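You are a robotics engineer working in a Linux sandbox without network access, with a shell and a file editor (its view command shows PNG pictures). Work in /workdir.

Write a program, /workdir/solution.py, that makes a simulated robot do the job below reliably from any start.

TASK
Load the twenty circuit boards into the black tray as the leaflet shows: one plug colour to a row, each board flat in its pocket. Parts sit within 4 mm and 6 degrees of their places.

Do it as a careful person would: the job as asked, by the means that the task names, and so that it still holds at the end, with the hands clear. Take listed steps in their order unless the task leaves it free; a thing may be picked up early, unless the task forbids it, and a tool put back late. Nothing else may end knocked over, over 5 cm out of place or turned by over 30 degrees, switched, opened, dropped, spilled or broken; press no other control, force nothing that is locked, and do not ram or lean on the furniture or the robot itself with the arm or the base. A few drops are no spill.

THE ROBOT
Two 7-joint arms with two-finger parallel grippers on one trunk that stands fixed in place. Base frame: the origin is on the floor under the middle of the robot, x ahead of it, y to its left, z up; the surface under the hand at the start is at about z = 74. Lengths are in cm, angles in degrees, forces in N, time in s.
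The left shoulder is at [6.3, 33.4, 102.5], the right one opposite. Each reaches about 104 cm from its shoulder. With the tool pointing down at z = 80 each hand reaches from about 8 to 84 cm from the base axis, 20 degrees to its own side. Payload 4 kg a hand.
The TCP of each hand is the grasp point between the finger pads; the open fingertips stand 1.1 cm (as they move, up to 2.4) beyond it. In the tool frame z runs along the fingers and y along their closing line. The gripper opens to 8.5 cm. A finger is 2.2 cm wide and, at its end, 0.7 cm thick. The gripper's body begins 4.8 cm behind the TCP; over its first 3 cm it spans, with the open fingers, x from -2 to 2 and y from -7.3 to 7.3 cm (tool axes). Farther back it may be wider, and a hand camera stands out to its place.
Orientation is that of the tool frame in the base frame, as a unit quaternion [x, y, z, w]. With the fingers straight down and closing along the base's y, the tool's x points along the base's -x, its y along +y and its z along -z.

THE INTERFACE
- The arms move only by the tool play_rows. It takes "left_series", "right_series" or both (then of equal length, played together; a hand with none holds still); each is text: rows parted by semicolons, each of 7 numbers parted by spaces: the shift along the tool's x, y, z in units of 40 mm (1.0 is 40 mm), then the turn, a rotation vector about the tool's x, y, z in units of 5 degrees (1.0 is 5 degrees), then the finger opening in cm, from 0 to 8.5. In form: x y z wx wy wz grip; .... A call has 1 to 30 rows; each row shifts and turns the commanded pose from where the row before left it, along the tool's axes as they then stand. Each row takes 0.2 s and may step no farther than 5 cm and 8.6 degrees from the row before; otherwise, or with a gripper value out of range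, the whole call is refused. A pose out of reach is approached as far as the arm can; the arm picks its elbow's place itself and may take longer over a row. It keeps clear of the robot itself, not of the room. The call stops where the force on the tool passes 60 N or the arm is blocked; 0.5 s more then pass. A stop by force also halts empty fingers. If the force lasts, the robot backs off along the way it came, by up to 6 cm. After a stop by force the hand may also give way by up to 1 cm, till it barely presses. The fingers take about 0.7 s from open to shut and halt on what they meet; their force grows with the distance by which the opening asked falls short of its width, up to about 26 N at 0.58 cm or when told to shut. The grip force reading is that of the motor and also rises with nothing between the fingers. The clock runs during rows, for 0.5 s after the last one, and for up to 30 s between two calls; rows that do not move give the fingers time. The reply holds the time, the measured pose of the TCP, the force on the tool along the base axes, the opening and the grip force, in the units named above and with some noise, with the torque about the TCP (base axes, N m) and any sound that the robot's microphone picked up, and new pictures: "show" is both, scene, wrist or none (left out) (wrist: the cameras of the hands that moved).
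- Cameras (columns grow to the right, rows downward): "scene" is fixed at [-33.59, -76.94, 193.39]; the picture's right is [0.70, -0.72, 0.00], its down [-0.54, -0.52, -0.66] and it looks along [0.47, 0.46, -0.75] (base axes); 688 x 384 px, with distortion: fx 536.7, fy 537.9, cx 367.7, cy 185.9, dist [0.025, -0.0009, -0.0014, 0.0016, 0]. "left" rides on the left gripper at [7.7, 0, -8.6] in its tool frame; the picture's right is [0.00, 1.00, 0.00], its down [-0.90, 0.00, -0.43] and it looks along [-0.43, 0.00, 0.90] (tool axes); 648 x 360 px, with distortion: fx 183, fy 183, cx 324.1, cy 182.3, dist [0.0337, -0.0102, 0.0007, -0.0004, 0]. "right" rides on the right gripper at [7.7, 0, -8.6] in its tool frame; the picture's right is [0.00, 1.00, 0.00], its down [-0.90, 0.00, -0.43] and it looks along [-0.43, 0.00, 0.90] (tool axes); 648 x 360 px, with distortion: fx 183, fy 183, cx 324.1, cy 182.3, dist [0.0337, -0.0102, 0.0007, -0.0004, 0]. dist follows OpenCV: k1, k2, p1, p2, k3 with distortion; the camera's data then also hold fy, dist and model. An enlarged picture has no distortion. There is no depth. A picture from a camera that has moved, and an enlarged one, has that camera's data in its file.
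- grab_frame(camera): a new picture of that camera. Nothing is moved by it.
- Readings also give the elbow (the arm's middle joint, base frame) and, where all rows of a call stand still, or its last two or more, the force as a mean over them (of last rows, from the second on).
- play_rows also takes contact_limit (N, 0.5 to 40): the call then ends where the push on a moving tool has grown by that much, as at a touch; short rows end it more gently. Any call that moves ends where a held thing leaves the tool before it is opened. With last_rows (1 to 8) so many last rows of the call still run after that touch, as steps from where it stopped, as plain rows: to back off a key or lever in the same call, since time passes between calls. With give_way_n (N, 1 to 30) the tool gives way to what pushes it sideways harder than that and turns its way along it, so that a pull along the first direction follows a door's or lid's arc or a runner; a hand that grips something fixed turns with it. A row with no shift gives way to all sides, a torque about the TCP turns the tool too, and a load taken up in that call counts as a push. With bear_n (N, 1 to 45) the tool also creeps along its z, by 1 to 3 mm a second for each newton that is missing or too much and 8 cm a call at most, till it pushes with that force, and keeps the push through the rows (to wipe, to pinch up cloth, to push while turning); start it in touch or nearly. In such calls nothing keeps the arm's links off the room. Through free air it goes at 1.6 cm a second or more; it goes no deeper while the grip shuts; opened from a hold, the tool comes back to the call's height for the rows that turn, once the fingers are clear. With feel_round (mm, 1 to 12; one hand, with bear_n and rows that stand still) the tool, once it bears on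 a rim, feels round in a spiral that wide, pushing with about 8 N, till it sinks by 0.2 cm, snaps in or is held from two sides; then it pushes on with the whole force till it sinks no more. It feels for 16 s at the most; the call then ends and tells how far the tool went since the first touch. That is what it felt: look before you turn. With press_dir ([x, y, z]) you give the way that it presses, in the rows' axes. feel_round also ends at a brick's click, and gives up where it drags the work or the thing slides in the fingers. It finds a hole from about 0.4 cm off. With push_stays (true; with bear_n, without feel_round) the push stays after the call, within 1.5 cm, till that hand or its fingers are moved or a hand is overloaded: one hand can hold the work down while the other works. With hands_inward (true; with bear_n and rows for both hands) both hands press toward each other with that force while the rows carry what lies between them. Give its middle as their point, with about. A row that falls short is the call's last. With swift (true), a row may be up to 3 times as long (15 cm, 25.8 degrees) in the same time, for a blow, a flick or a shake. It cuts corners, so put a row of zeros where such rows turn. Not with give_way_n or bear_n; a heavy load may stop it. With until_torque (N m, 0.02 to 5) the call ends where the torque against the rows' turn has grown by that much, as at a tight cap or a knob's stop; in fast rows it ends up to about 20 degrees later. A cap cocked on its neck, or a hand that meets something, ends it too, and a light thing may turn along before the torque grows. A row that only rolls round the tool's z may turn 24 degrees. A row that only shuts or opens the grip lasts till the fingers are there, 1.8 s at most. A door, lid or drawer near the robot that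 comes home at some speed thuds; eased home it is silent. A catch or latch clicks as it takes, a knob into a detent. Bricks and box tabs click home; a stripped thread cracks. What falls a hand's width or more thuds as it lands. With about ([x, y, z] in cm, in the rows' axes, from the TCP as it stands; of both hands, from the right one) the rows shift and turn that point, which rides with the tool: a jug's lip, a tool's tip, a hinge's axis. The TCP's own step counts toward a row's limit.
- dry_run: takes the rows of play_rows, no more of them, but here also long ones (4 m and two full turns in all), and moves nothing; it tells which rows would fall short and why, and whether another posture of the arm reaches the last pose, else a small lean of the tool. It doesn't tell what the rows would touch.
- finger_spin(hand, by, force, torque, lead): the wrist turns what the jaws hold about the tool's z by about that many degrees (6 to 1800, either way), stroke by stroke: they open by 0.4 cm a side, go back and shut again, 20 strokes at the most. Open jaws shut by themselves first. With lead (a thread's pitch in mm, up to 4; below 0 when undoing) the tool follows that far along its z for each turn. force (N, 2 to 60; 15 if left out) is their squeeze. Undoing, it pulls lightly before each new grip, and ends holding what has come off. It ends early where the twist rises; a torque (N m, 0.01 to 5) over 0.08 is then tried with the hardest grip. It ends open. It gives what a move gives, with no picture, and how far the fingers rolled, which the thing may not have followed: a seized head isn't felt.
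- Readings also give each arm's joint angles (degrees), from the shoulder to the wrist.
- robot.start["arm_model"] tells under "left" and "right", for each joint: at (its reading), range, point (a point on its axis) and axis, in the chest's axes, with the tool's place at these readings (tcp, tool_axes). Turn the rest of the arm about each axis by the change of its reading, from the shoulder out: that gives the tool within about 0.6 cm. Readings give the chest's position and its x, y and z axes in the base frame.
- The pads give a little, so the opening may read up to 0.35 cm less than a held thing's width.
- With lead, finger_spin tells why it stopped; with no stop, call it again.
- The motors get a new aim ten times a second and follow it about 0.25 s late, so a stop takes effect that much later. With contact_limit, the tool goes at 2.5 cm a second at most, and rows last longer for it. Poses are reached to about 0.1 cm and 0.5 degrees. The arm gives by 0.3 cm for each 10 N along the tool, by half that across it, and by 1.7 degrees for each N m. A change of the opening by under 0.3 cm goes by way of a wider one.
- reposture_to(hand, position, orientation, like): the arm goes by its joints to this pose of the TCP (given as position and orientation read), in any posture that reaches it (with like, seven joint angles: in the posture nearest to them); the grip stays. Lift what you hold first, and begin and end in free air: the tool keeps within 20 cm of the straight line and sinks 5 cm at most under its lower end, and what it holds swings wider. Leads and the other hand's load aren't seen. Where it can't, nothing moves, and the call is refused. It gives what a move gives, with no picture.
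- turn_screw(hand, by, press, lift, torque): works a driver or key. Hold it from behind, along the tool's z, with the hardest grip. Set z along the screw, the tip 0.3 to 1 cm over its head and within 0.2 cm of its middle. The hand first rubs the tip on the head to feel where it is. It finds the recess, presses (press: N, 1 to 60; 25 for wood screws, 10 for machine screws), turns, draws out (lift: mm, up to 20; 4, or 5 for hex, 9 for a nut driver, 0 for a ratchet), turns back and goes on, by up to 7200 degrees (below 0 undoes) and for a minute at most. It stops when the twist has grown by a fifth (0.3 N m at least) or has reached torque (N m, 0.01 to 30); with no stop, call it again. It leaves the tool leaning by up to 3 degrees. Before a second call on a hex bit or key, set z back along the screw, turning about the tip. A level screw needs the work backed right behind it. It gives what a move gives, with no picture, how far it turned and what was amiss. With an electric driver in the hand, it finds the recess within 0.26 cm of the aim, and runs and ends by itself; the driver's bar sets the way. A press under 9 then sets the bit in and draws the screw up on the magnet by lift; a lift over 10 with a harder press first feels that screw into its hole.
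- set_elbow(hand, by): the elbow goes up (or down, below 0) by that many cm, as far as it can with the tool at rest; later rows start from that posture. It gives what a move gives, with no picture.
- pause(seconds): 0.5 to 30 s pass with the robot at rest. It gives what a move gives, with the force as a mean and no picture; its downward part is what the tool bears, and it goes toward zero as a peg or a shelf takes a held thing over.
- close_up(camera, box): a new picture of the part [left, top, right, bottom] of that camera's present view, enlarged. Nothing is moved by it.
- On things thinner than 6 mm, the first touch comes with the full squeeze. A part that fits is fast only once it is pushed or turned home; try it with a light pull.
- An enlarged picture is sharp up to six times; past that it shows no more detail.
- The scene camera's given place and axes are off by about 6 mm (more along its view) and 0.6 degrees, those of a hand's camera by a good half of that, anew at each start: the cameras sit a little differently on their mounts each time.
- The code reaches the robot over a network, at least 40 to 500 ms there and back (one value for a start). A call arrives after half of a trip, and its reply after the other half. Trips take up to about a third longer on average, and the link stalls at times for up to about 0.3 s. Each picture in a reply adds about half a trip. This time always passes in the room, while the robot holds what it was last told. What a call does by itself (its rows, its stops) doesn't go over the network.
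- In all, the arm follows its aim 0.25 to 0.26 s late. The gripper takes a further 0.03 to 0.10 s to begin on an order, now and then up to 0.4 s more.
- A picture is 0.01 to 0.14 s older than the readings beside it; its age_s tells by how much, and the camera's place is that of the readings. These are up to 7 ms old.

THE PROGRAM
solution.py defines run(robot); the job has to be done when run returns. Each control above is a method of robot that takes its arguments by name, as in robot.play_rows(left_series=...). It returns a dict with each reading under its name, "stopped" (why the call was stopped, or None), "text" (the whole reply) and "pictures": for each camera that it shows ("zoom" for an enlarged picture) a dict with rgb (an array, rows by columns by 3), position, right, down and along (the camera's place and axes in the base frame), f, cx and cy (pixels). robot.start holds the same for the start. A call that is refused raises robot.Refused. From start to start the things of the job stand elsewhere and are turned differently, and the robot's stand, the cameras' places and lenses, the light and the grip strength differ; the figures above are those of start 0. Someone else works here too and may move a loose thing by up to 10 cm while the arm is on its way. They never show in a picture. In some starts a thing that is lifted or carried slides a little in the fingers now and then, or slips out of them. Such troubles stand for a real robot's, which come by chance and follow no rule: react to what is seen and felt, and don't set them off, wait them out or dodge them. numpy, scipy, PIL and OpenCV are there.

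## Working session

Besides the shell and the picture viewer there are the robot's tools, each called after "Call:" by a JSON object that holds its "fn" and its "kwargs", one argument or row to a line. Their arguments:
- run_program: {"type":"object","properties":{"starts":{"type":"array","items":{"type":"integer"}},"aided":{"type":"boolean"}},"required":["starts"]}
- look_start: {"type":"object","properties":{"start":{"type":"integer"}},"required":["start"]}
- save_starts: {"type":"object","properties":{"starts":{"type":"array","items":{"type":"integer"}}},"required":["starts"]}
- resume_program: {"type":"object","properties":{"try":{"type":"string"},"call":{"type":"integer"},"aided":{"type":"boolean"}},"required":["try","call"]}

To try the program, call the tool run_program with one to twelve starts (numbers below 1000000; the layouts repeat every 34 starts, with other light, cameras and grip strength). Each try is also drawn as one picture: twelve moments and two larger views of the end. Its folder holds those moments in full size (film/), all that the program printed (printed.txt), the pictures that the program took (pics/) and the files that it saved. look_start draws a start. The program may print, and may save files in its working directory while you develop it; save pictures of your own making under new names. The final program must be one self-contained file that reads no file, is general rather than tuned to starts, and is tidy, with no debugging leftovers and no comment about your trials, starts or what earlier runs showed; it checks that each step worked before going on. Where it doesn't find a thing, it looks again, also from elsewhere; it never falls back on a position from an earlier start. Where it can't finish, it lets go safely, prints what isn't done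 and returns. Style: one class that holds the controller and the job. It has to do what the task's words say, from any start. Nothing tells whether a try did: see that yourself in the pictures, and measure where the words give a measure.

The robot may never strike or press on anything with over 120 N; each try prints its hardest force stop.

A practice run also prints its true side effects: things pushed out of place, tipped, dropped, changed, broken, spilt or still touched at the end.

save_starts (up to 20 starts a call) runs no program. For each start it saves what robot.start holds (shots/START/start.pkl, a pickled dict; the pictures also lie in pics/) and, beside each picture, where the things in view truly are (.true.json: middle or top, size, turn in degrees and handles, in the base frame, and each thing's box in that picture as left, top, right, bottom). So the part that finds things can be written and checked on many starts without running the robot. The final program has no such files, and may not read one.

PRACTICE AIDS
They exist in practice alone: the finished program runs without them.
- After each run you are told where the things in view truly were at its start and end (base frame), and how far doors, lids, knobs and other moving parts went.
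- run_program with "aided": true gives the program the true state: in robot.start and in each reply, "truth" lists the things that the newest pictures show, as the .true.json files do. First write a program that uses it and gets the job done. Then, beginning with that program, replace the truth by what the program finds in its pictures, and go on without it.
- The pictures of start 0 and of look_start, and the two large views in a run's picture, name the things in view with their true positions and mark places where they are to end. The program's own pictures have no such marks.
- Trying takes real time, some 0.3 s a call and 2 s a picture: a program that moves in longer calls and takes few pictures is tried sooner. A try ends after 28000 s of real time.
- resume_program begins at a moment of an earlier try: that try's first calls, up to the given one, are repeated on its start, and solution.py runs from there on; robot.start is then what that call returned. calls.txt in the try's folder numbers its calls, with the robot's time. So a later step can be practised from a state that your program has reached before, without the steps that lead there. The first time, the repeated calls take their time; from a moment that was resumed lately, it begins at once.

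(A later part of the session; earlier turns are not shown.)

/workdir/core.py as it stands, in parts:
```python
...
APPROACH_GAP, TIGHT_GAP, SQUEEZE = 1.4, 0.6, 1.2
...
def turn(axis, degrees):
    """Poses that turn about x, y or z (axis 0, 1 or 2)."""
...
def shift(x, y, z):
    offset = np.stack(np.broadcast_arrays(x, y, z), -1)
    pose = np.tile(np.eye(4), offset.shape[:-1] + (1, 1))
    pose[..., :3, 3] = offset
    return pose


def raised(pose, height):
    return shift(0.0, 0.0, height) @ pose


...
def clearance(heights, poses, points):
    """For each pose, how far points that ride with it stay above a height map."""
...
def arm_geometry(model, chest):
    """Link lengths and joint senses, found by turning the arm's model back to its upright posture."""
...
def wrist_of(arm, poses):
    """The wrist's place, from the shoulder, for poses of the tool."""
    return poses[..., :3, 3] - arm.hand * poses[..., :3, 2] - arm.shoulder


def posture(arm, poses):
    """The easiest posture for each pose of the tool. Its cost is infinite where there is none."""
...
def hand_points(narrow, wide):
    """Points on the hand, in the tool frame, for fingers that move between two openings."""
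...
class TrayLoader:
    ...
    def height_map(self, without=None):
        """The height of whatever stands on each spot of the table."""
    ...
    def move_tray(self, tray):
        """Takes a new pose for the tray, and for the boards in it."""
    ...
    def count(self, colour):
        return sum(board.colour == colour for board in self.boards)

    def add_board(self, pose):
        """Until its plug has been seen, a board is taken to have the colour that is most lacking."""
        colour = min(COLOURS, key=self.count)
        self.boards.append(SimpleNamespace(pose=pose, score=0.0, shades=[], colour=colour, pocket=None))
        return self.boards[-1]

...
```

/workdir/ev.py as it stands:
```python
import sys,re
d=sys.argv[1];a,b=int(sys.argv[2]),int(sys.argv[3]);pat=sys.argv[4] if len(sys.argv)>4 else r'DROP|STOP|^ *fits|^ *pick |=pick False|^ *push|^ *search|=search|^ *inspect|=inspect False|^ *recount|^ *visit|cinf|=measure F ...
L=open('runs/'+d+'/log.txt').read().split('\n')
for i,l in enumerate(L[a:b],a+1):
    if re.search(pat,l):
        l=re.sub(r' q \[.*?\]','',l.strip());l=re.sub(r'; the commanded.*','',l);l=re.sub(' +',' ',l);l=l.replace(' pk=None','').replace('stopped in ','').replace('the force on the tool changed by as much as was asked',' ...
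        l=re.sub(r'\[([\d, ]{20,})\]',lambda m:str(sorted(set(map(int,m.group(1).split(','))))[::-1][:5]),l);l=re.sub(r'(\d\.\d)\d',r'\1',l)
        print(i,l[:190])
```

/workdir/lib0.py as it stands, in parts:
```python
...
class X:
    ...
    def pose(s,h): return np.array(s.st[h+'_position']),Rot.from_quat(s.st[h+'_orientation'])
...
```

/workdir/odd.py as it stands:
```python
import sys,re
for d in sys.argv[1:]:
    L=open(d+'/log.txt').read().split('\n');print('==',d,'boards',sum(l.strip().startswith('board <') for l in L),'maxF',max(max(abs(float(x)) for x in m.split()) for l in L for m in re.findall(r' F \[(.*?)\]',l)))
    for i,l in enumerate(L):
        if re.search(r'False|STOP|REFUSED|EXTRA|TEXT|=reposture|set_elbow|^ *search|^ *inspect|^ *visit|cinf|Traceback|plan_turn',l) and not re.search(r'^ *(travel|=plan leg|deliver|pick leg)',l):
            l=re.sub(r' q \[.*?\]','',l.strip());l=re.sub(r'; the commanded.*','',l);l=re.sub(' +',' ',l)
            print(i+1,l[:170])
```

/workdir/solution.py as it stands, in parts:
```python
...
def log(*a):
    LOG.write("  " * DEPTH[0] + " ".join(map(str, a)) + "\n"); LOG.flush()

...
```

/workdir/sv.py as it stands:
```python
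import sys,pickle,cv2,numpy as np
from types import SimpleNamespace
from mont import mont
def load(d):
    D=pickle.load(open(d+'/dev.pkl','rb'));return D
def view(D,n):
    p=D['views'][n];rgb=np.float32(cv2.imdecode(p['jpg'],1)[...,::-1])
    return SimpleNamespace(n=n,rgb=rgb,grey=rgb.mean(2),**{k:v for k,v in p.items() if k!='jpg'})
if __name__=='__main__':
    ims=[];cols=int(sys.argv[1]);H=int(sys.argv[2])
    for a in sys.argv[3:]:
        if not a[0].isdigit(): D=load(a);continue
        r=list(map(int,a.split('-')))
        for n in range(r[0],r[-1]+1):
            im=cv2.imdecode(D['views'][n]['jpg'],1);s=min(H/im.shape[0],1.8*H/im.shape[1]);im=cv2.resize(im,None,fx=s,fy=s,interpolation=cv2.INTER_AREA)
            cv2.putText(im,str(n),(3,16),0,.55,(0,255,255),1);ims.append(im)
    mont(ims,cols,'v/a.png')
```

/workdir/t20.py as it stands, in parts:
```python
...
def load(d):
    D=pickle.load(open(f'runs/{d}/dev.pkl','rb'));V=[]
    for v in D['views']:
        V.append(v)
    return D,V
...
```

Call:
{"fn": "run_program", "kwargs": {
  "starts": [24,27,28,29,30,31,32,33]
}}

```text
start 24: the program ran to its end; ended at 1261 s after 788 calls; force stops 0; side effects: none; picture: runs/017_start24/film.png
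truly, at the start (base frame, cm): white-plug board middle [62.1, -55.7, 75.1], turned 131.0 degrees; white-plug board middle [45.6, -25.8, 75.1], turned 166.0 degrees; white-plug board middle [30.5, -23.1, 75.1], turned 148.0 degrees; white-plug board middle [66.8, 35.9, 75.1], turned 1.0 degrees; white-plug board middle [39.0, -36.8, 75.1], turned 106.0 degrees; orange-plug board middle [70.3, -25.5, 75.1], turned 66.0 degrees; orange-plug board middle [30.2, 32.3, 75.1], turned 3.0 degrees; orange-plug board middle [40.6, 33.4, 75.1], turned -52.0 degrees; orange-plug board middle [31.6, 61.9, 75.1], turned 161.0 degrees; orange-plug board middle [45.2, -48.1, 75.1], turned -89.0 degrees; blue-plug board middle [46.7, 58.7, 75.2], turned -78.0 degrees; blue-plug board middle [57.3, -25.1, 75.2], turned 104.0 degrees; blue-plug board middle [59.8, 65.3, 75.2], turned 81.0 degrees; blue-plug board middle [60.4, -38.1, 75.2], turned 165.0 degrees; blue-plug board middle [26.3, -37.5, 75.2], turned -146.0 degrees; black-plug board middle [28.9, -50.8, 75.2], turned 38.0 degrees
truly, at the end (base frame, cm): white-plug board middle [72.0, 5.1, 78.2], turned -90.0 degrees; white-plug board middle [71.9, -2.4, 78.2], turned -90.0 degrees; white-plug board middle [71.9, 12.3, 78.2], turned -90.0 degrees; white-plug board middle [72.0, 19.8, 78.2], turned -90.0 degrees; white-plug board middle [72.0, -9.9, 78.2], turned -90.0 degrees; orange-plug board middle [60.8, -2.2, 78.2], turned -90.0 degrees; orange-plug board middle [60.9, 5.0, 78.2], turned -90.0 degrees; orange-plug board middle [60.8, 12.4, 78.2], turned -90.0 degrees; orange-plug board middle [60.8, 19.7, 78.2], turned -90.0 degrees; orange-plug board middle [60.6, -9.7, 78.2], turned -90.0 degrees; blue-plug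 board middle [49.6, 19.7, 78.3], turned -90.0 degrees; blue-plug board middle [49.7, -9.8, 78.3], turned -90.0 degrees; blue-plug board middle [49.5, 12.4, 78.3], turned -90.0 degrees; blue-plug board middle [49.3, -2.4, 78.3], turned -90.0 degrees; blue-plug board middle [49.5, 5.0, 78.3], turned -90.0 degrees; black-plug board middle [38.3, -9.7, 78.3], turned -91.0 degrees
All twenty boards sit in their pockets.
picks 23 calls 788 pics 217 sim 1261 real 830 cpu 53

start 27: the program ran to its end; ended at 1773 s after 945 calls; force stops 0; side effects: none; picture: runs/017_start27/film.png
truly, at the start (base frame, cm): white-plug board middle [53.9, -58.4, 75.1], turned -166.0 degrees; white-plug board middle [41.9, -33.7, 75.1], turned -167.0 degrees; white-plug board middle [28.3, -36.1, 75.1], turned 7.0 degrees; white-plug board middle [58.7, 40.3, 75.1], turned 77.0 degrees; white-plug board middle [43.7, -47.3, 75.1], turned 98.0 degrees; orange-plug board middle [66.1, -36.4, 75.1], turned 178.0 degrees; orange-plug board middle [26.3, 28.0, 75.1], turned 28.0 degrees; orange-plug board middle [63.1, 20.5, 75.1], turned -89.0 degrees; orange-plug board middle [44.6, 31.0, 75.1], turned -15.0 degrees; orange-plug board middle [31.2, -67.7, 75.1], turned 84.0 degrees; blue-plug board middle [57.7, 54.4, 75.2], turned 94.0 degrees; blue-plug board middle [55.8, -45.3, 75.2], turned 166.0 degrees; blue-plug board middle [46.5, 43.2, 75.2], turned -42.0 degrees; blue-plug board middle [71.2, -53.0, 75.2], turned -79.0 degrees; blue-plug board middle [29.5, -48.9, 75.2], turned -163.0 degrees; black-plug board middle [32.0, -59.5, 75.2], turned 90.0 degrees
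truly, at the end (base frame, cm): white-plug board middle [71.8, -4.8, 78.2], turned -90.0 degrees; white-plug board middle [72.1, -19.6, 78.2], turned -90.0 degrees; white-plug board middle [72.0, 2.2, 78.2], turned -90.0 degrees; white-plug board middle [72.0, 9.6, 78.2], turned -90.0 degrees; white-plug board middle [72.1, -12.2, 78.2], turned -90.0 degrees; orange-plug board middle [60.8, -12.5, 78.2], turned -90.0 degrees; orange-plug board middle [60.7, -4.9, 78.2], turned -91.0 degrees; orange-plug board middle [60.8, 2.3, 78.2], turned -90.0 degrees; orange-plug board middle [60.6, 9.6, 78.2], turned -90.0 degrees; orange-plug board middle [60.7, -19.7, 78.2], turned -90.0 degrees; blue-plug board middle [49.5, 2.3, 78.3], turned -90.0 degrees; blue-plug board middle [49.5, -12.3, 78.3], turned -90.0 degrees; blue-plug board middle [49.6, 9.7, 78.3], turned -91.0 degrees; blue-plug board middle [49.7, -5.0, 78.3], turned -90.0 degrees; blue-plug board middle [49.6, -19.7, 78.3], turned -91.0 degrees; black-plug board middle [38.5, -19.7, 78.3], turned -90.0 degrees
All twenty boards sit in their pockets.
picks 30 calls 945 pics 241 sim 1773 real 1067 cpu 62

start 28: the program ran to its end; ended at 991 s after 711 calls; force stops 0; side effects: none; picture: runs/017_start28/film.png
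truly, at the start (base frame, cm): white-plug board middle [61.1, -51.3, 75.1], turned 17.0 degrees; white-plug board middle [46.6, -27.7, 75.1], turned -149.0 degrees; white-plug board middle [34.8, -23.4, 75.1], turned -68.0 degrees; white-plug board middle [76.3, 47.3, 75.1], turned -87.0 degrees; white-plug board middle [59.4, -34.7, 75.1], turned 111.0 degrees; orange-plug board middle [74.5, -28.4, 75.1], turned 175.0 degrees; orange-plug board middle [35.0, 33.0, 75.1], turned -21.0 degrees; orange-plug board middle [60.9, 39.0, 75.1], turned -60.0 degrees; orange-plug board middle [32.3, 64.3, 75.1], turned -29.0 degrees; orange-plug board middle [48.9, -52.3, 75.1], turned 57.0 degrees; blue-plug board middle [45.1, 60.2, 75.2], turned 1.0 degrees; blue-plug board middle [63.0, -22.8, 75.2], turned -103.0 degrees; blue-plug board middle [71.3, 61.5, 75.2], turned -76.0 degrees; blue-plug board middle [74.0, -45.3, 75.2], turned 116.0 degrees; blue-plug board middle [34.9, -34.7, 75.2], turned 82.0 degrees; black-plug board middle [34.9, -50.3, 75.2], turned -141.0 degrees
truly, at the end (base frame, cm): white-plug board middle [76.8, 5.1, 78.2], turned -90.0 degrees; white-plug board middle [77.0, -9.8, 78.2], turned -90.0 degrees; white-plug board middle [76.9, 19.8, 78.2], turned -89.0 degrees; white-plug board middle [77.1, 12.4, 78.2], turned -90.0 degrees; white-plug board middle [76.9, -2.4, 78.2], turned -89.0 degrees; orange-plug board middle [65.8, -2.4, 78.2], turned -90.0 degrees; orange-plug board middle [65.7, 12.4, 78.2], turned -90.0 degrees; orange-plug board middle [65.7, 5.1, 78.2], turned -90.0 degrees; orange-plug board middle [65.6, 19.7, 78.2], turned -90.0 degrees; orange-plug board middle [65.7, -9.7, 78.2], turned -89.0 degrees; blue-plug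 board middle [54.5, 19.7, 78.3], turned -90.0 degrees; blue-plug board middle [54.5, -9.8, 78.3], turned -90.0 degrees; blue-plug board middle [54.5, 12.4, 78.3], turned -90.0 degrees; blue-plug board middle [54.8, -2.4, 78.3], turned -89.0 degrees; blue-plug board middle [54.4, 4.9, 78.3], turned -90.0 degrees; black-plug board middle [43.4, -9.8, 78.3], turned -90.0 degrees
All twenty boards sit in their pockets.
picks 20 calls 711 pics 205 sim 991 real 720 cpu 47

start 29: the program ran to its end; ended at 1577 s after 1032 calls; force stops 0; side effects: none; picture: runs/017_start29/film.png
truly, at the start (base frame, cm): white-plug board middle [57.9, -51.4, 75.1], turned -142.0 degrees; white-plug board middle [49.2, -34.2, 75.1], turned 100.0 degrees; white-plug board middle [29.0, -26.5, 75.1], turned -82.0 degrees; white-plug board middle [57.1, 35.1, 75.1], turned 92.0 degrees; white-plug board middle [46.6, -42.6, 75.1], turned 91.0 degrees; orange-plug board middle [73.0, -45.6, 75.1], turned -22.0 degrees; orange-plug board middle [31.4, 31.8, 75.1], turned -18.0 degrees; orange-plug board middle [43.4, 31.8, 75.1], turned 178.0 degrees; orange-plug board middle [33.0, 56.6, 75.1], turned -76.0 degrees; orange-plug board middle [44.0, -54.5, 75.1], turned -8.0 degrees; blue-plug board middle [44.0, 55.7, 75.2], turned -14.0 degrees; blue-plug board middle [65.4, -28.2, 75.2], turned -160.0 degrees; blue-plug board middle [58.5, 58.3, 75.2], turned -164.0 degrees; blue-plug board middle [61.0, -38.9, 75.2], turned 79.0 degrees; blue-plug board middle [31.2, -36.0, 75.2], turned 101.0 degrees; black-plug board middle [32.7, -47.5, 75.2], turned -52.0 degrees
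truly, at the end (base frame, cm): white-plug board middle [71.9, 7.3, 78.2], turned -90.0 degrees; white-plug board middle [71.9, 0.0, 78.2], turned -90.0 degrees; white-plug board middle [71.9, -14.8, 78.2], turned -90.0 degrees; white-plug board middle [71.9, 14.7, 78.2], turned -91.0 degrees; white-plug board middle [72.1, -7.3, 78.2], turned -90.0 degrees; orange-plug board middle [60.7, -0.1, 78.2], turned -90.0 degrees; orange-plug board middle [60.9, -14.9, 78.2], turned -90.0 degrees; orange-plug board middle [60.8, 7.4, 78.2], turned -90.0 degrees; orange-plug board middle [60.8, 14.7, 78.2], turned -90.0 degrees; orange-plug board middle [60.6, -7.4, 78.2], turned -90.0 degrees; blue-plug board middle [49.7, 14.8, 78.3], turned -90.0 degrees; blue-plug board middle [49.5, -7.3, 78.3], turned -90.0 degrees; blue-plug board middle [49.6, 7.4, 78.3], turned -90.0 degrees; blue-plug board middle [49.6, -14.7, 78.3], turned -90.0 degrees; blue-plug board middle [49.4, 0.0, 78.3], turned -90.0 degrees; black-plug board middle [38.4, -14.8, 78.3], turned -90.0 degrees
Not done. Boards missing from their rows: 1 black.
picks 21 calls 1032 pics 304 sim 1577 real 1020 cpu 68

start 30: the program ran to its end; ended at 1046 s after 750 calls; force stops 0; side effects: none; picture: runs/017_start30/film.png
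truly, at the start (base frame, cm): white-plug board middle [69.4, -45.8, 75.1], turned -61.0 degrees; white-plug board middle [44.0, -22.6, 75.1], turned -101.0 degrees; white-plug board middle [29.2, -22.5, 75.1], turned 116.0 degrees; white-plug board middle [54.1, 36.7, 75.1], turned 108.0 degrees; white-plug board middle [38.6, -38.7, 75.1], turned 3.0 degrees; orange-plug board middle [66.1, -34.0, 75.1], turned -83.0 degrees; orange-plug board middle [40.4, 34.6, 75.1], turned -137.0 degrees; orange-plug board middle [68.7, 53.1, 75.1], turned 61.0 degrees; orange-plug board middle [28.0, 64.8, 75.1], turned -78.0 degrees; orange-plug board middle [54.3, -52.3, 75.1], turned 100.0 degrees; blue-plug board middle [45.9, 58.2, 75.2], turned -167.0 degrees; blue-plug board middle [63.4, -23.3, 75.2], turned 165.0 degrees; blue-plug board middle [59.8, 63.7, 75.2], turned 78.0 degrees; blue-plug board middle [48.5, -33.2, 75.2], turned -108.0 degrees; blue-plug board middle [27.2, -37.8, 75.2], turned -72.0 degrees; black-plug board middle [32.5, -55.7, 75.2], turned 102.0 degrees
truly, at the end (base frame, cm): white-plug board middle [71.9, -2.4, 78.2], turned -90.0 degrees; white-plug board middle [71.9, 4.9, 78.2], turned -89.0 degrees; white-plug board middle [72.0, 12.3, 78.2], turned -90.0 degrees; white-plug board middle [71.9, 19.7, 78.2], turned -90.0 degrees; white-plug board middle [71.9, -9.8, 78.2], turned -90.0 degrees; orange-plug board middle [60.7, -2.5, 78.2], turned -90.0 degrees; orange-plug board middle [60.8, 12.4, 78.2], turned -90.0 degrees; orange-plug board middle [60.8, 5.0, 78.2], turned -89.0 degrees; orange-plug board middle [60.6, 19.7, 78.2], turned -90.0 degrees; orange-plug board middle [60.5, -9.7, 78.2], turned -89.0 degrees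; blue-plug board middle [49.5, 19.6, 78.3], turned -90.0 degrees; blue-plug board middle [49.6, -2.4, 78.3], turned -90.0 degrees; blue-plug board middle [49.6, 12.2, 78.3], turned -89.0 degrees; blue-plug board middle [49.6, -9.9, 78.3], turned -90.0 degrees; blue-plug board middle [49.5, 4.9, 78.3], turned -90.0 degrees; black-plug board middle [38.5, -9.9, 78.3], turned -90.0 degrees
All twenty boards sit in their pockets.
picks 21 calls 750 pics 210 sim 1046 real 748 cpu 52

start 31: the program ran to its end; ended at 1354 s after 757 calls; force stops 0; side effects: none; picture: runs/017_start31/film.png
truly, at the start (base frame, cm): white-plug board middle [65.2, -53.5, 75.1], turned 155.0 degrees; white-plug board middle [52.6, -22.5, 75.1], turned 82.0 degrees; white-plug board middle [39.2, -24.3, 75.1], turned -91.0 degrees; white-plug board middle [66.3, 31.3, 75.1], turned 86.0 degrees; white-plug board middle [51.6, -33.7, 75.1], turned -45.0 degrees; orange-plug board middle [64.3, -25.8, 75.1], turned -167.0 degrees; orange-plug board middle [37.3, 33.2, 75.1], turned 150.0 degrees; orange-plug board middle [50.7, 64.1, 75.1], turned 62.0 degrees; orange-plug board middle [35.4, 56.0, 75.1], turned 71.0 degrees; orange-plug board middle [45.7, -52.2, 75.1], turned -180.0 degrees; blue-plug board middle [81.0, 47.9, 75.2], turned 111.0 degrees; blue-plug board middle [75.4, -28.6, 75.2], turned -28.0 degrees; blue-plug board middle [70.2, 62.8, 75.2], turned 118.0 degrees; blue-plug board middle [66.9, -41.1, 75.2], turned -177.0 degrees; blue-plug board middle [35.8, -34.9, 75.2], turned 159.0 degrees; black-plug board middle [32.5, -49.8, 75.2], turned -91.0 degrees
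truly, at the end (base frame, cm): white-plug board middle [77.2, 12.4, 78.2], turned -91.0 degrees; white-plug board middle [77.0, 5.1, 78.2], turned -90.0 degrees; white-plug board middle [77.1, 19.6, 78.2], turned -90.0 degrees; white-plug board middle [77.0, -9.8, 78.2], turned -90.0 degrees; white-plug board middle [77.0, -2.5, 78.2], turned -90.0 degrees; orange-plug board middle [65.7, -2.3, 78.2], turned -90.0 degrees; orange-plug board middle [65.7, 12.3, 78.2], turned -90.0 degrees; orange-plug board middle [65.8, 5.0, 78.2], turned -90.0 degrees; orange-plug board middle [65.8, 19.6, 78.2], turned -90.0 degrees; orange-plug board middle [65.8, -9.8, 78.2], turned -90.0 degrees; blue-plug board middle [54.5, 12.4, 78.3], turned -90.0 degrees; blue-plug board middle [54.6, 4.9, 78.3], turned -90.0 degrees; blue-plug board middle [54.5, 19.7, 78.3], turned -90.0 degrees; blue-plug board middle [54.6, -2.5, 78.3], turned -90.0 degrees; blue-plug board middle [54.5, -9.7, 78.3], turned -89.0 degrees; black-plug board middle [43.3, -9.8, 78.3], turned -90.0 degrees
All twenty boards sit in their pockets.
picks 21 calls 757 pics 216 sim 1354 real 880 cpu 47

start 32: the program ran to its end; ended at 1126 s after 763 calls; force stops 0; side effects: none; picture: runs/017_start32/film.png
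truly, at the start (base frame, cm): white-plug board middle [72.6, -50.1, 75.1], turned -3.0 degrees; white-plug board middle [46.6, -29.6, 75.1], turned -160.0 degrees; white-plug board middle [27.3, -28.5, 75.1], turned -102.0 degrees; white-plug board middle [54.9, 28.5, 75.1], turned -31.0 degrees; white-plug board middle [51.4, -42.0, 75.1], turned -155.0 degrees; orange-plug board middle [70.8, -32.5, 75.1], turned -164.0 degrees; orange-plug board middle [30.0, 27.5, 75.1], turned -115.0 degrees; orange-plug board middle [42.7, 33.4, 75.1], turned -107.0 degrees; orange-plug board middle [31.6, 57.8, 75.1], turned 29.0 degrees; orange-plug board middle [39.6, -49.1, 75.1], turned 17.0 degrees; blue-plug board middle [42.0, 57.9, 75.2], turned 9.0 degrees; blue-plug board middle [59.3, -27.4, 75.2], turned -4.0 degrees; blue-plug board middle [58.1, 58.1, 75.2], turned -170.0 degrees; blue-plug board middle [51.1, -56.3, 75.2], turned 1.0 degrees; blue-plug board middle [26.4, -42.0, 75.2], turned 103.0 degrees; black-plug board middle [27.2, -57.7, 75.2], turned 172.0 degrees
truly, at the end (base frame, cm): white-plug board middle [71.9, -0.1, 78.2], turned -90.0 degrees; white-plug board middle [72.0, -14.8, 78.2], turned -90.0 degrees; white-plug board middle [72.1, 14.7, 78.2], turned -90.0 degrees; white-plug board middle [71.9, 7.4, 78.2], turned -90.0 degrees; white-plug board middle [72.0, -7.4, 78.2], turned -91.0 degrees; orange-plug board middle [60.9, -7.4, 78.2], turned -90.0 degrees; orange-plug board middle [60.6, -0.1, 78.2], turned -90.0 degrees; orange-plug board middle [60.7, 7.2, 78.2], turned -90.0 degrees; orange-plug board middle [60.9, 14.6, 78.2], turned -90.0 degrees; orange-plug board middle [60.6, -14.7, 78.2], turned -90.0 degrees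; blue-plug board middle [49.5, 14.6, 78.3], turned -90.0 degrees; blue-plug board middle [49.5, -7.5, 78.3], turned -90.0 degrees; blue-plug board middle [49.6, 7.4, 78.3], turned -90.0 degrees; blue-plug board middle [49.6, -14.9, 78.3], turned -90.0 degrees; blue-plug board middle [49.6, -0.1, 78.3], turned -90.0 degrees; black-plug board middle [38.1, -14.8, 78.3], turned -90.0 degrees
All twenty boards sit in their pockets.
picks 21 calls 763 pics 211 sim 1126 real 785 cpu 50

start 33: the program ran to its end; ended at 1212 s after 794 calls; force stops 0; side effects: none; picture: runs/017_start33/film.png
truly, at the start (base frame, cm): white-plug board middle [71.2, -56.5, 75.1], turned 5.0 degrees; white-plug board middle [44.0, -30.1, 75.1], turned 5.0 degrees; white-plug board middle [34.3, -30.3, 75.1], turned -95.0 degrees; white-plug board middle [46.0, 54.4, 75.1], turned -99.0 degrees; white-plug board middle [49.3, -41.6, 75.1], turned 92.0 degrees; orange-plug board middle [77.3, -28.6, 75.1], turned -61.0 degrees; orange-plug board middle [36.1, 29.2, 75.1], turned -39.0 degrees; orange-plug board middle [72.8, 39.7, 75.1], turned -80.0 degrees; orange-plug board middle [30.9, 57.0, 75.1], turned 108.0 degrees; orange-plug board middle [53.0, -55.3, 75.1], turned 54.0 degrees; blue-plug board middle [59.6, 39.6, 75.2], turned -118.0 degrees; blue-plug board middle [59.7, -42.5, 75.2], turned 180.0 degrees; blue-plug board middle [67.0, 52.0, 75.2], turned 136.0 degrees; blue-plug board middle [57.1, -26.5, 75.2], turned 77.0 degrees; blue-plug board middle [33.0, -43.0, 75.2], turned 154.0 degrees; black-plug board middle [38.8, -55.3, 75.2], turned 111.0 degrees
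truly, at the end (base frame, cm): white-plug board middle [71.9, 0.1, 78.2], turned -90.0 degrees; white-plug board middle [72.0, -14.7, 78.2], turned -90.0 degrees; white-plug board middle [72.0, 7.4, 78.2], turned -90.0 degrees; white-plug board middle [72.0, 14.8, 78.2], turned -89.0 degrees; white-plug board middle [72.0, -7.3, 78.2], turned -90.0 degrees; orange-plug board middle [60.8, -7.3, 78.2], turned -90.0 degrees; orange-plug board middle [60.7, 0.0, 78.2], turned -90.0 degrees; orange-plug board middle [60.8, 7.4, 78.2], turned -90.0 degrees; orange-plug board middle [60.7, 14.7, 78.2], turned -90.0 degrees; orange-plug board middle [60.7, -14.6, 78.2], turned -90.0 degrees; blue-plug board middle [49.5, 14.8, 78.3], turned -90.0 degrees; blue-plug board middle [49.6, 0.0, 78.3], turned -90.0 degrees; blue-plug board middle [49.6, 7.4, 78.3], turned -90.0 degrees; blue-plug board middle [49.6, -7.4, 78.3], turned -90.0 degrees; blue-plug board middle [49.5, -14.6, 78.3], turned -90.0 degrees; black-plug board middle [38.4, -14.7, 78.3], turned -90.0 degrees
All twenty boards sit in their pockets.
picks 24 calls 794 pics 217 sim 1212 real 818 cpu 49
```

```bash
cd /workdir && grep -n "^ *board <\|^ *tray " runs/017_start29/log.txt | cut -c1-200; python3 ev.py 017_start29 0 99999 'STOP|^ *pick |=pick False|^ *push|^ *recount|^ *load_row|=insert False|^ *check_tray|cinf|^ *search|^ *inspect|=inspect' | cut -c1-150 | tail -45; grep "^end <black" runs/017_start29/log.txt
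```

```text
138:  board <black P(90.89 18.78 74.05 y174.0 t0.0) pk=None> 0.76
139:  board <black P(72.41 43.12 74.05 y-18.0 t0.0) pk=None> 0.80
140:  board <white P(57.08 35.01 74.05 y180.0 t0.0) pk=None> 0.75
141:  board <black P(47.09 43.84 74.05 y-174.0 t0.0) pk=None> 0.70
142:  board <orange P(43.48 31.81 74.05 y-90.0 t0.0) pk=None> 0.76
143:  board <orange P(31.38 31.73 74.05 y72.0 t0.0) pk=None> 0.63
144:  board <blue P(58.38 58.29 74.05 y-72.0 t0.0) pk=None> 0.68
145:  board <blue P(44.02 55.58 74.05 y78.0 t0.0) pk=None> 0.78
146:  board <black P(30.45 46.74 74.05 y12.0 t0.0) pk=None> 0.54
147:  board <orange P(33.05 56.54 74.05 y12.0 t0.0) pk=None> 0.53
148:  board <blue P(65.38 -28.31 74.05 y-72.0 t0.0) pk=None> 0.80
149:  board <blue P(61.12 -38.86 74.05 y168.0 t0.0) pk=None> 0.78
150:  board <white P(49.12 -34.12 74.05 y-168.0 t0.0) pk=None> 0.77
151:  board <white P(46.68 -42.59 74.05 y180.0 t0.0) pk=None> 0.70
152:  board <white P(28.85 -26.46 74.05 y12.0 t0.0) pk=None> 0.59
153:  board <blue P(31.12 -35.92 74.05 y-168.0 t0.0) pk=None> 0.63
154:  board <white P(58.02 -51.48 74.05 y-54.0 t0.0) pk=None> 0.80
155:  board <orange P(73.13 -45.53 74.05 y66.0 t0.0) pk=None> 0.79
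156:  board <orange P(43.85 -54.40 74.05 y84.0 t0.0) pk=None> 0.81
157:  board <black P(32.78 -47.45 74.05 y36.0 t0.0) pk=None> 0.64
158:  tray P(55.08 0.01 78.55 y-0.1 t0.0) [array([ 0.02,  0.09,  0.08,  0.12, -0.43, -0.13]), array([ 0.01,  0.  , -0.06,  0.11, -0.34, -0.12])] [P(79.48 -43.98 74.05 y-1.0 t0.0)]
609 pick leg<c0.3 <orange P(33.0 56.5 74.0 y12.0 t0.0)> left g11(side0 lean0 var0) -> P(60.7 14.7 77.5 y-0.1 t0.0) pk=True>
665 pick leg<c0.2 <orange P(43.4 31.8 74.0 y-90.0 t0.0)> left g10(side0 lean-5 var0) -> P(60.6 7.3 77.5 y-0.1 t0.0) pk=True>
791 load_row blue
794 pick leg<c0.1 <blue P(44.0 55.5 74.0 y78.0 t0.0)> left g11(side0 lean0 var0) -> P(49.5 14.7 77.5 y-0.1 t0.0) pk=True>
848 pick leg<c0.0 <blue P(58.3 58.2 74.0 y-72.0 t0.0)> left g10(side0 lean-5 var0) -> P(49.4 7.3 77.5 y-0.1 t0.0) pk=True>
856 =pick False
859 pick leg<c0.0 <blue P(52.4 57.2 74.0 y-73.5 t0.0)> left g10(side0 lean-5 var0) -> P(49.4 7.3 77.5 y-0.1 t0.0) pk=True>
866 =pick False
869 pick leg<c0.0 <blue P(50.0 56.9 74.0 y-74.0 t0.0)> left g10(side0 lean-5 var0) -> P(49.4 7.3 77.5 y-0.1 t0.0) pk=True>
922 pick leg<c0.4 <blue P(31.1 -35.9 74.0 y-168.0 t0.0)> left g82(side3 lean10 var0) -> P(49.4 0.0 77.5 y-0.1 t0.0) pk=True>
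977 pick leg<c0.1 <blue P(61.1 -38.8 74.0 y168.0 t0.0)> right g11(side0 lean0 var0) -> P(49.4 -14.8 77.5 y-0.1 t0.0) pk=True>
1034 pick leg<c0.0 <blue P(65.3 -28.3 74.0 y-72.0 t0.0)> right g10(side0 lean-5 var0) -> P(49.4 -7.3 77.5 y-0.0 t0.0) pk=True>
1084 load_row black
1087 pick leg<c0.3 <black P(32.7 -47.4 74.0 y36.0 t0.0)> right g14(side0 lean15 var0) -> P(38.2 -14.6 77.5 y-0.0 t0.0) pk=True>
1141 pick leg<c0.3 <black P(30.4 46.7 74.0 y12.0 t0.0)> left g13(side0 lean10 var0) -> P(38.2 14.7 77.5 y-0.0 t0.0) pk=True>
1200 pick leg<c0.1 <black P(47.0 43.8 74.0 y-174.0 t0.0)> left g10(side0 lean-5 var0) -> P(38.2 7.4 77.5 y-0.0 t0.0) pk=True>
1252 pick leg<c0.1 <black P(72.4 43.1 74.0 y-18.0 t0.0)> left g10(side0 lean-5 var0) -> P(38.2 0.0 77.5 y-0.0 t0.0) pk=True>
1304 =plan ns cinf
1306 =plan_push ns cinf
1307 recount
1310 =plan ns cinf
1312 =plan_push ns cinf
1388 check_tray
1480 recount
1482 load_row white
1484 load_row orange
1562 load_row blue
1564 load_row black
1566 =plan ns cinf
1568 =plan_push ns cinf
1569 recount
1572 =plan ns cinf
1574 =plan_push ns cinf
1650 check_tray
1742 recount
1744 load_row white
1746 load_row orange
1824 load_row blue
1826 load_row black
1828 =plan ns cinf
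1830 =plan_push push<cinf <black P(90.8 18.7 74.0 y174.0 t0.0)> left T(82.0 17.1 77.3 y0.0 t40.0) -> T(88.0 17.1 77.3 y0.0 t40.0)>
1831 recount
1834 =plan ns cinf
1836 =plan_push push<cinf <black P(90.8 18.7 74.0 y174.0 t0.0)> left T(82.0 17.1 77.3 y0.0 t40.0) -> T(88.0 17.1 77.3 y0.0 t40.0)>
1912 check_tray
end <black P(90.89 18.78 74.05 y174.0 t0.0) pk=None> 
end <black P(38.26 -14.96 77.11 y0.0 t0.0) pk=19> [ 0.1  -0.13  0.06 -0.    0.01  0.08]
end <black P(38.11 14.70 77.06 y-0.1 t0.0) pk=15> [-0.08  0.09  0.    0.    0.01 -0.09]
end <black P(38.25 7.30 77.06 y0.0 t0.0) pk=16> [0.06 0.06 0.   0.01 0.   0.05]
end <black P(38.22 -0.03 77.06 y0.0 t0.0) pk=17> [ 0.04  0.09  0.   -0.    0.01  0.07]
```

View /workdir/runs/017_start29/film.png

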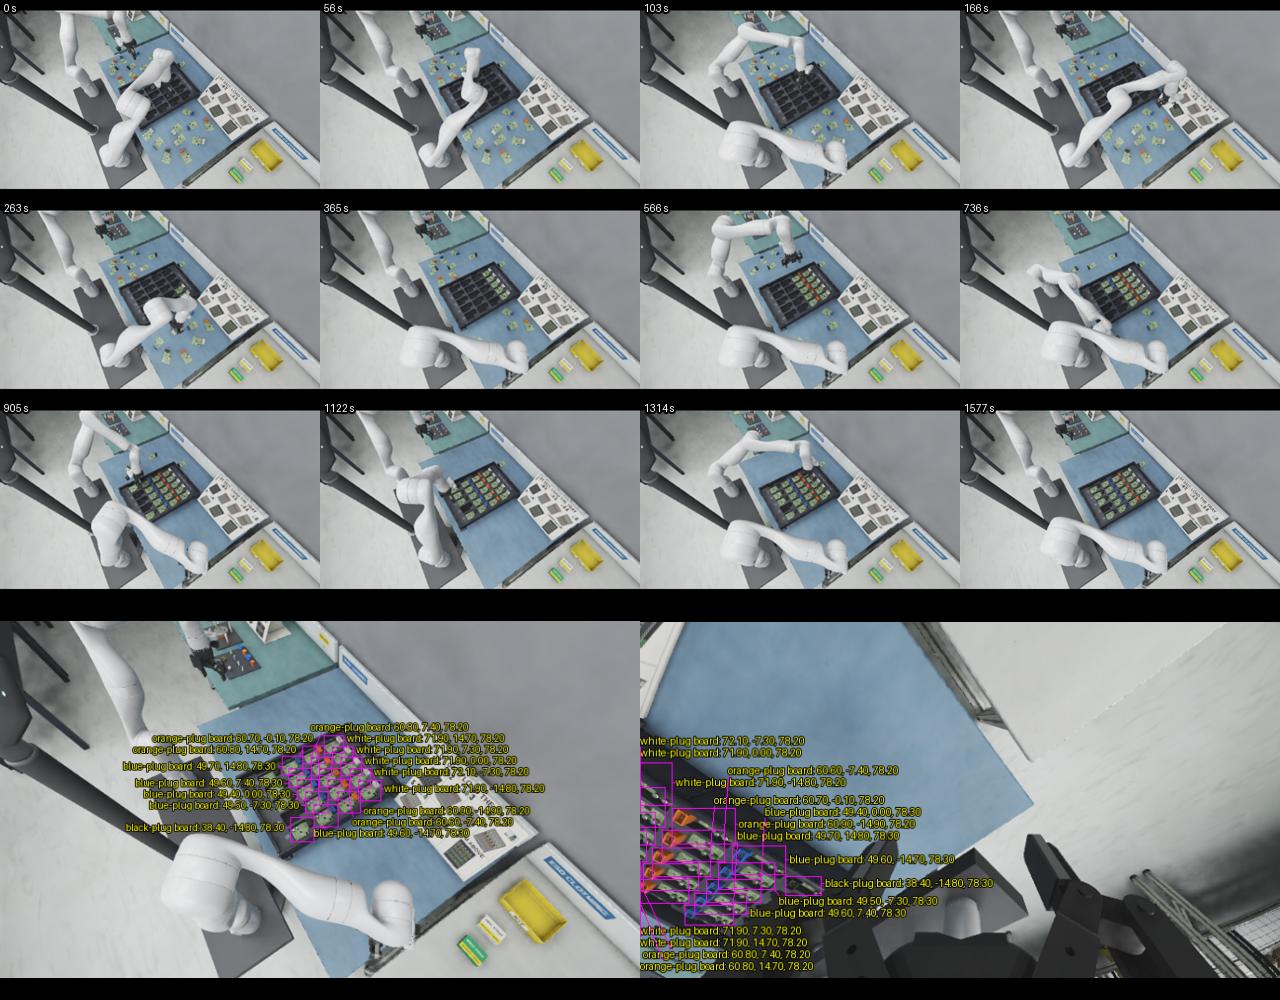

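```bash
cd /workdir && cat t11.py; grep -h "^ *board <" runs/*/log.txt | awk '{gsub("P\\(","",$3); if ($3>79) print $2,$3,$4,$6}' | sort -k2 -n -r | head -20; python3 - <<'EOF'
import pickle
from core import *
for s in range(34):
    st=pickle.load(open(f'shots/{s}/start.pkl','rb'));a=arm_geometry(st['arm_model']['left'],st['chest position']);print(s,np.round(a.shoulder,1),end='; ')
print(a.upper,a.fore,a.hand, st['arm_model']['left']['range'])
EOF
```

```text
from core import *
import sv,pickle,time,sys
def job(d):
    s=int(d.split('start')[1])%34;D=sv.load('runs/'+d)
    J=TrayLoader(SimpleNamespace(start=pickle.load(open(f'shots/{s}/start.pkl','rb'))))
    J.tray=D['tray'];J.table=J.tray[2,3]-4.5;J.easels=D['easels'];J.seats=raised(J.tray@shift(*pocket_middles().T),-1.5)
    from truthall import truth
    for t in truth(s): J.add_board(shift(*t['centre'][:2],J.table)@turn(2,t['yaw']+90)).colour=t['name'][:-11]
    return J
ATT={'flat':np.eye(4),'back':turn(1,-167),'side':turn(0,-95),'end':turn(1,97),'leanp':turn(1,-60),'leanr':turn(1,60),'leans':turn(0,75)}
if __name__=='__main__':
  rng=np.random.default_rng(1)
  for name in sys.argv[2:]:
    out=[];t0=time.time()
    for k in range(int(sys.argv[1])):
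        J=job(['009_start0','009_start3','009_start4','009_start8','010_start2'][k%5]);side=rng.choice([-1,1]);yaw=rng.uniform(0,360)
        if name=='leanp': yaw=-90*side+rng.uniform(-25,25)
        if name=='leanr': yaw=90*side+rng.uniform(-25,25)
        if name=='leans': yaw=90+90*side+rng.uniform(-10,10)
        if name=='side': yaw=90-90*side+rng.uniform(-45,45)
        if name=='end': yaw=90*side+rng.uniform(-45,45)
        P=turn(2,yaw)@ATT[name];pts=moved(P,board_points());pts[:,2]-=(z0:=pts[:,2].min())
        gap=0 if name[:4]=='lean' else rng.choice([0,.5,1,2,3,5])
        y=(np.where((pts[:,2]>6.6)&(pts[:,2]<7.7),21,np.where(pts[:,2]<7,20.1,0))-side*pts[:,1]).max()+gap
        pose=J.tray@shift(rng.uniform(-20,15),side*y,-4.5-z0)@P
        J.boards=[b for b in J.boards if np.linalg.norm(b.pose[:2,3]-pose[:2,3])>8.5]
        b=J.add_board(pose);b.colour='white';txt='g%.1f y%d:'%(gap,wrap(yaw*side))
        for step in range(4):
            leg=J.plan(b)
            if not np.isfinite(leg.cost):
                s=J.plan_push(b);txt+=' INF' if not np.isfinite(s.cost) else ' PUSH%d'%np.degrees(np.arcsin(side*(s.end-s.start)[1,3]/6.001));break
            tilt=arccos(leg.target[2,2]);txt+=' %s%.0f'%('P' if leg.to_pocket else 't%d/'%round(tilt),leg.cost)
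            if leg.to_pocket or tilt<70: break
            b.pose=leg.target
        out.append(txt)
    print(name,'%.1fs'%((time.time()-t0)/len(out)),' | '.join(out))
<black 96.44 31.66 y-174.0
<white 96.07 28.87 y114.0
<black 96.07 39.21 y-150.0
<white 96.06 28.86 y114.0
<white 96.05 28.88 y114.0
<white 93.19 48.86 y-126.0
<black 92.51 28.76 y-126.0
<black 91.26 31.66 y-12.0
<black 90.89 18.78 y174.0
<black 89.83 13.33 y78.0
<black 88.27 41.67 y114.0
<black 88.26 41.86 y114.0
<black 88.25 41.88 y114.0
<black 86.92 25.95 y180.0
<black 85.61 28.10 y66.0
<black 85.46 49.05 y-120.0
<black 85.46 49.04 y-120.0
<black 85.37 49.05 y-120.0
<white 84.50 46.76 y-90.0
<black 83.34 29.24 y-102.0
0 [  6.   33.  102.5]; 1 [  6.   33.  102.5]; 2 [  6.   33.  102.5]; 3 [  6.   33.  102.5]; 4 [  6.   33.  102.5]; 5 [  6.   33.  102.5]; 6 [  6.   33.  102.5]; 7 [  6.   33.  102.5]; 8 [  6.   33.  102.5]; 9 [  6.   33.  102.5]; 10 [  6.   33.  102.5]; 11 [  6.   33.  102.5]; 12 [  6.   33.  102.5]; 13 [  6.   33.  102.5]; 14 [  6.   33.  102.5]; 15 [  6.   33.  102.5]; 16 [  6.   33.  102.5]; 17 [  6.   33.  102.5]; 18 [  6.   33.  102.5]; 19 [  6.   33.  102.5]; 20 [  6.   33.  102.5]; 21 [  6.   33.  102.5]; 22 [  6.   33.  102.5]; 23 [  6.   33.  102.5]; 24 [  6.   33.  102.5]; 25 [  6.   33.  102.5]; 26 [  6.   33.  102.5]; 27 [  6.   33.  102.5]; 28 [  6.   33.  102.5]; 29 [  6.   33.  102.5]; 30 [  6.   33.  102.5]; 31 [  6.   33.  102.5]; 32 [  6.   33.  102.5]; 33 [  6.   33.  102.5]; 42.079850082079325 31.43091774047675 30.950060850577998 [[-175.0, 175.0], [-126.0, 126.0], [-175.0, 175.0], [2.0, 145.0], [-175.0, 175.0], [-117.0, 117.0], [-175.0, 175.0]]
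```

```bash
cd /workdir && cat > t22.py <<'EOF'
from core import *
import pickle,sys,time
np.set_printoptions(precision=2,suppress=True,linewidth=200)
def job(tx=55.08,ty=0.0):
    J=TrayLoader(SimpleNamespace(start=pickle.load(open('shots/29/start.pkl','rb'))))
    J.move_tray(shift(tx,ty,78.55));J.easels=[shift(tx+24.4,ty-44,74.05)]
    return J
if __name__=='__main__':
    J=job();b=J.add_board(shift(90.89,18.78,74.05)@turn(2,174.));b.colour='black'
    H=J.height_map(without=b);arm=J.arms['left'];tools=b.pose@J.grips.pose
    span=np.linalg.norm(wrist_of(arm,tools),axis=1);span2=np.linalg.norm(wrist_of(arm,raised(tools,8.95)),axis=1)
    R=[]
    for g in np.flatnonzero(span<73.4):
        w=J.grips.width[g];c=clearance(H,tools[g],hand_points(w,w+TIGHT_GAP))
        R.append((float(c),g,g%92//23,(g%23-11)*5,g//92,span[g],span2[g],float(posture(arm,tools[g]).cost),*posture(arm,tools[g]).joints[[3,5,6]]))
    for r in sorted(R,reverse=True)[:14]: print(np.array(r))
EOF
OMP_NUM_THREADS=1 python3 t22.py
```

```text
[  -0.45 1417.      1.     15.     15.     72.51   73.24     inf   19.12   56.04  152.88]
[ -0.49 789.     2.   -20.     8.    72.44  73.58    inf  19.81  68.06 151.03]
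[ -0.49 751.     0.    20.     8.    72.44  73.58    inf  19.81  68.07 -28.97]
[ -0.49 237.     2.   -20.     2.    71.97  73.12   2.    23.77  62.51 166.8 ]
[ -0.49 199.     0.    20.     2.    71.97  73.12   0.66  23.77  60.31  -5.64]
[  -0.58 1428.      2.    -45.     15.     72.51   73.24     inf   19.12   56.04  -27.11]
[  -0.74 1249.      2.    -20.     13.     73.34   74.43     inf    7.98   74.2   142.73]
[  -0.74 1211.      0.     20.     13.     73.34   74.43     inf    7.98   74.21  -37.27]
[ -0.74 697.     2.   -20.     7.    72.34  73.45   1.21  20.69  63.74 155.72]
[ -0.74 659.     0.    20.     7.    72.34  73.45   0.93  20.69  62.94 -20.96]
[ -0.74 145.     2.   -20.     1.    71.87  72.99   1.91  24.54  61.95 166.49]
[ -0.74 107.     0.    20.     1.    71.87  72.99   0.6   24.54  59.67  -5.67]
[ -0.79 788.     2.   -25.     8.    69.99  71.04   0.14  36.01  50.97 148.75]
[ -0.79 752.     0.    25.     8.    69.99  71.04   0.04  36.01  49.19 -24.76]
```

```bash
cd /workdir && python3 odd.py runs/017_start27 | grep -v "set_elbow\|=travel False\|reposture" | cut -c1-130 | head -70; grep -h TRAYSPOT runs/017_*/log.txt | awk '{print $4}' | tr '\n' ' '; grep -h "TRAYFIT.* n1[0-9]" runs/017_*/log.txt | sed -E 's/ +/ /g' | awk '{print $NF}' | tr '\n' ' '; python3 - <<'EOF'
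import re,glob,numpy as np
np.set_printoptions(precision=2,suppress=True,linewidth=200)
for f in sorted(glob.glob('/workdir/runs/017_*/log.txt')):
    t=open(f).read()
    A=np.array([[*map(float,(m[0]+' '+m[1]+' '+m[2]).split())] for m in re.findall(r'TRAYFIT view\d+ n1 \[(.*?)\] local \[(.*?)\] sum (\S+)',t)])
    print(f[14:25],len(A),'minsum',np.sort(A[:,5])[:4],'maxabs',abs(A[:,:5]).max(0),'std',A[:,3:5].std(0),'moves',t.count('=move_tray'),'insfail',len(re.findall(r'=measure_held True.*\n *=insert False',t)))
EOF
```

```text
== runs/017_start27 boards 20 maxF 3.4
181 #128 t240.6 play_rows left rows4 [ 26.47 -32.88 80.19] F [-0.4 -0.2 -0.3] o 3.2 g 0.0 EXTRA left hand out of reach, approached
182 #129 t241.8 play_rows left rows1 [ 26.46 -32.89 80.2 ] F [-0.7 0. 0.8] o 3.2 g 0.1 EXTRA left hand out of reach, approached as
183 #130 t243.0 play_rows left rows1 [ 26.46 -32.89 80.19] F [ 0.1 0. -0.2] o 3.2 g 0.0 EXTRA left hand out of reach, approached a
184 #131 t244.2 play_rows left rows1 [ 26.46 -32.89 80.19] F [ 0.7 0.5 -0.5] o 3.2 g 0.1 EXTRA left hand out of reach, approached 
187 #132 t245.6 play_rows left rows7 [ 26.46 -32.89 80.19] F [ 0.3 0.6 -0.7] o 3.2 g 0.1 EXTRA left hand out of reach, approached 
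197 visit <white P(28.23 -36.07 74.00 y97.2 t0.0) pk=None>
210 =pick False
227 #152 t289.4 play_rows left rows1 [ 26.42 -32.84 79.89] F [0.2 0.3 0.7] o 3.19 g 0.1 EXTRA left hand out of reach, approached a
232 #155 t293.2 play_rows left rows7 [ 26.42 -32.84 79.88] F [0. 0.4 0.4] o 3.19 g 0.1 EXTRA left hand out of reach, approached as
242 visit <white P(28.23 -36.06 74.00 y97.2 t0.0) pk=None>
255 =pick False
272 #175 t340.9 play_rows left rows1 [ 26.46 -32.79 79.89] F [-0.5 -0.4 -0.6] o 3.23 g 0.0 EXTRA left hand out of reach, approache
273 #176 t342.0 play_rows left rows1 [ 26.46 -32.79 79.89] F [-0.1 -0.1 0.5] o 3.23 g 0.0 EXTRA left hand out of reach, approached
274 #177 t343.2 play_rows left rows1 [ 26.46 -32.79 79.89] F [0.5 0.2 0.9] o 3.23 g 0.0 EXTRA left hand out of reach, approached a
277 #178 t344.8 play_rows left rows7 [ 26.46 -32.79 79.89] F [-0.5 0.6 0.4] o 3.23 g 0.1 EXTRA left hand out of reach, approached 
287 visit <white P(28.22 -36.05 74.00 y97.2 t0.0) pk=None>
300 =pick False
316 #197 t392.4 play_rows left rows4 [ 26.45 -32.79 79.87] F [ 0.6 -0.6 0.3] o 3.14 g 0.0 EXTRA left hand out of reach, approached
317 #198 t393.6 play_rows left rows1 [ 26.44 -32.81 79.91] F [-1. -0.4 -0.3] o 3.14 g 0.0 EXTRA left hand out of reach, approached
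318 #199 t394.8 play_rows left rows1 [ 26.44 -32.81 79.9 ] F [-0.6 0.4 0.4] o 3.14 g 0.1 EXTRA left hand out of reach, approached 
322 #201 t397.6 play_rows left rows7 [ 26.43 -32.81 79.9 ] F [ 0. 0.3 -0.4] o 3.14 g 0.1 EXTRA left hand out of reach, approached 
332 visit <white P(28.24 -36.04 74.00 y97.2 t0.0) pk=None>
345 =pick False
361 #220 t445.4 play_rows left rows4 [ 26.39 -32.93 79.95] F [ 0.7 -0.2 0.1] o 3.17 g 0.1 EXTRA left hand out of reach, approached
362 #221 t446.6 play_rows left rows1 [ 26.41 -32.94 79.99] F [-0.5 -0.8 0.1] o 3.17 g 0.0 EXTRA left hand out of reach, approached
363 #222 t447.8 play_rows left rows1 [ 26.4 -32.94 79.98] F [ 0.8 -0.1 0. ] o 3.17 g 0.1 EXTRA left hand out of reach, approached 
364 #223 t449.0 play_rows left rows1 [ 26.4 -32.94 79.98] F [-0.5 -0.6 0.4] o 3.17 g 0.0 EXTRA left hand out of reach, approached 
367 #224 t450.4 play_rows left rows7 [ 26.4 -32.94 79.98] F [ 0.3 -0.4 0.2] o 3.17 g 0.1 EXTRA left hand out of reach, approached 
377 visit <white P(28.22 -36.02 74.00 y97.2 t0.0) pk=None>
390 =pick False
407 #244 t496.4 play_rows left rows1 [ 26.41 -32.91 79.94] F [0.2 0.6 0.8] o 3.19 g 0.1 EXTRA left hand out of reach, approached a
408 #245 t497.6 play_rows left rows1 [ 26.4 -32.91 79.93] F [ 0.4 -0.3 0.6] o 3.19 g 0.1 EXTRA left hand out of reach, approached 
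409 #246 t498.8 play_rows left rows1 [ 26.4 -32.91 79.94] F [0.6 0.1 0.1] o 3.19 g 0.0 EXTRA left hand out of reach, approached as
412 #247 t500.5 play_rows left rows7 [ 26.4 -32.91 79.93] F [-0.9 -0.1 -0.6] o 3.19 g 0.0 EXTRA left hand out of reach, approached
422 visit <white P(28.22 -36.06 74.01 y97.2 t0.0) pk=None>
435 =pick False
460 #271 t552.8 play_rows left rows4 [ 26.41 -32.89 79.95] F [ 0.8 0.2 -1.2] o 3.22 g 0.0 EXTRA left hand out of reach, approached
465 #274 t556.5 play_rows left rows6 [ 26.39 -32.84 79.53] F [0. 0.5 0.4] o 3.22 g 0.0 EXTRA left hand out of reach, approached as
475 visit <white P(28.21 -36.05 74.00 y97.2 t0.0) pk=None>
488 =pick False
565 #317 t638.9 play_rows right rows26 [ 60.12 -27.85 86.59] F [-0.2 0.5 0.8] o 2.3 g 0.1 STOP stopped in row 16 (right hand): the
567 =insert False
570 search arr(3, 3)
577 inspect [ 54.53 -29.59 75.31]
664 #359 t708.4 play_rows right rows18 [ 61.01 -45.01 81.82] F [1.6 3.4 1.8] o 2.27 g 0.1 STOP stopped in row 8 (right hand): the 
666 =insert False
669 search arr(3, 3)
675 inspect [ 54.79 -55.25 75.36]
1050 #526 t1016.0 play_rows left rows4 [63.99 10.74 83.25] F [0.1 0.6 0.1] o 2.32 g 0.0 STOP stopped in row 1 (left hand): the hel
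1051 =settle False
1052 =insert False
1055 search arr(3, 3)
1062 inspect [59.24 9.66 79.94]
1207 =measure False <blue P(46.59 43.22 74.01 y48.0 t0.0) pk=None>
1208 search [[46.59 43.22 74.01]]
1214 inspect [42.41 36.46 75.19]
1223 =pick False
0.56 0.57 0.55 0.67 0.57 0.53 0.69 0.55 0.48 0.65 0.58 0.56 0.56 0.55 0.56 0.56 0.71 0.58 0.52 0.59 0.58 0.51 0.67 0.57 0.48 0.66 0.57 0.52 1.00 0.80 0.75 1.00 0.80 0.80 1.00 0.60 0.75 1.00 0.70 0.75 0.70 0.80 0.70 0.75 1.00 0.85 0.75 1.00 0.80 0.75 1.00 0.75 0.75 1.00 0.75 0.70 017_start24 25 minsum [2.5  2.55 2.7  3.05] maxabs [0.11 0.1  0.11 0.11 0.1 ] std [0.06 0.04] moves 15 insfail 0
017_start27 26 minsum [1.95 2.5  3.1  3.65] maxabs [0.11 0.11 0.08 0.11 0.11] std [0.03 0.06] moves 12 insfail 0
017_start28 24 minsum [1.8  2.15 2.6  2.8 ] maxabs [0.21 0.12 0.22 0.17 0.14] std [0.07 0.05] moves 13 insfail 0
017_start29 31 minsum [2.25 2.75 3.45 3.5 ] maxabs [0.15 0.14 0.08 0.15 0.15] std [0.07 0.08] moves 31 insfail 0
017_start30 24 minsum [2.5  2.55 2.8  3.85] maxabs [0.11 0.08 0.07 0.1  0.08] std [0.04 0.03] moves 9 insfail 0
017_start31 26 minsum [1.15 1.15 1.15 1.8 ] maxabs [0.33 0.13 0.39 0.37 0.1 ] std [0.09 0.06] moves 13 insfail 2
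017_start32 24 minsum [2.45 2.9  3.25 3.55] maxabs [0.06 0.15 0.12 0.05 0.15] std [0.02 0.06] moves 13 insfail 0
017_start33 25 minsum [2.85 2.85 3.65 3.65] maxabs [0.21 0.2  0.06 0.21 0.2 ] std [0.1  0.06] moves 16 insfail 0
```

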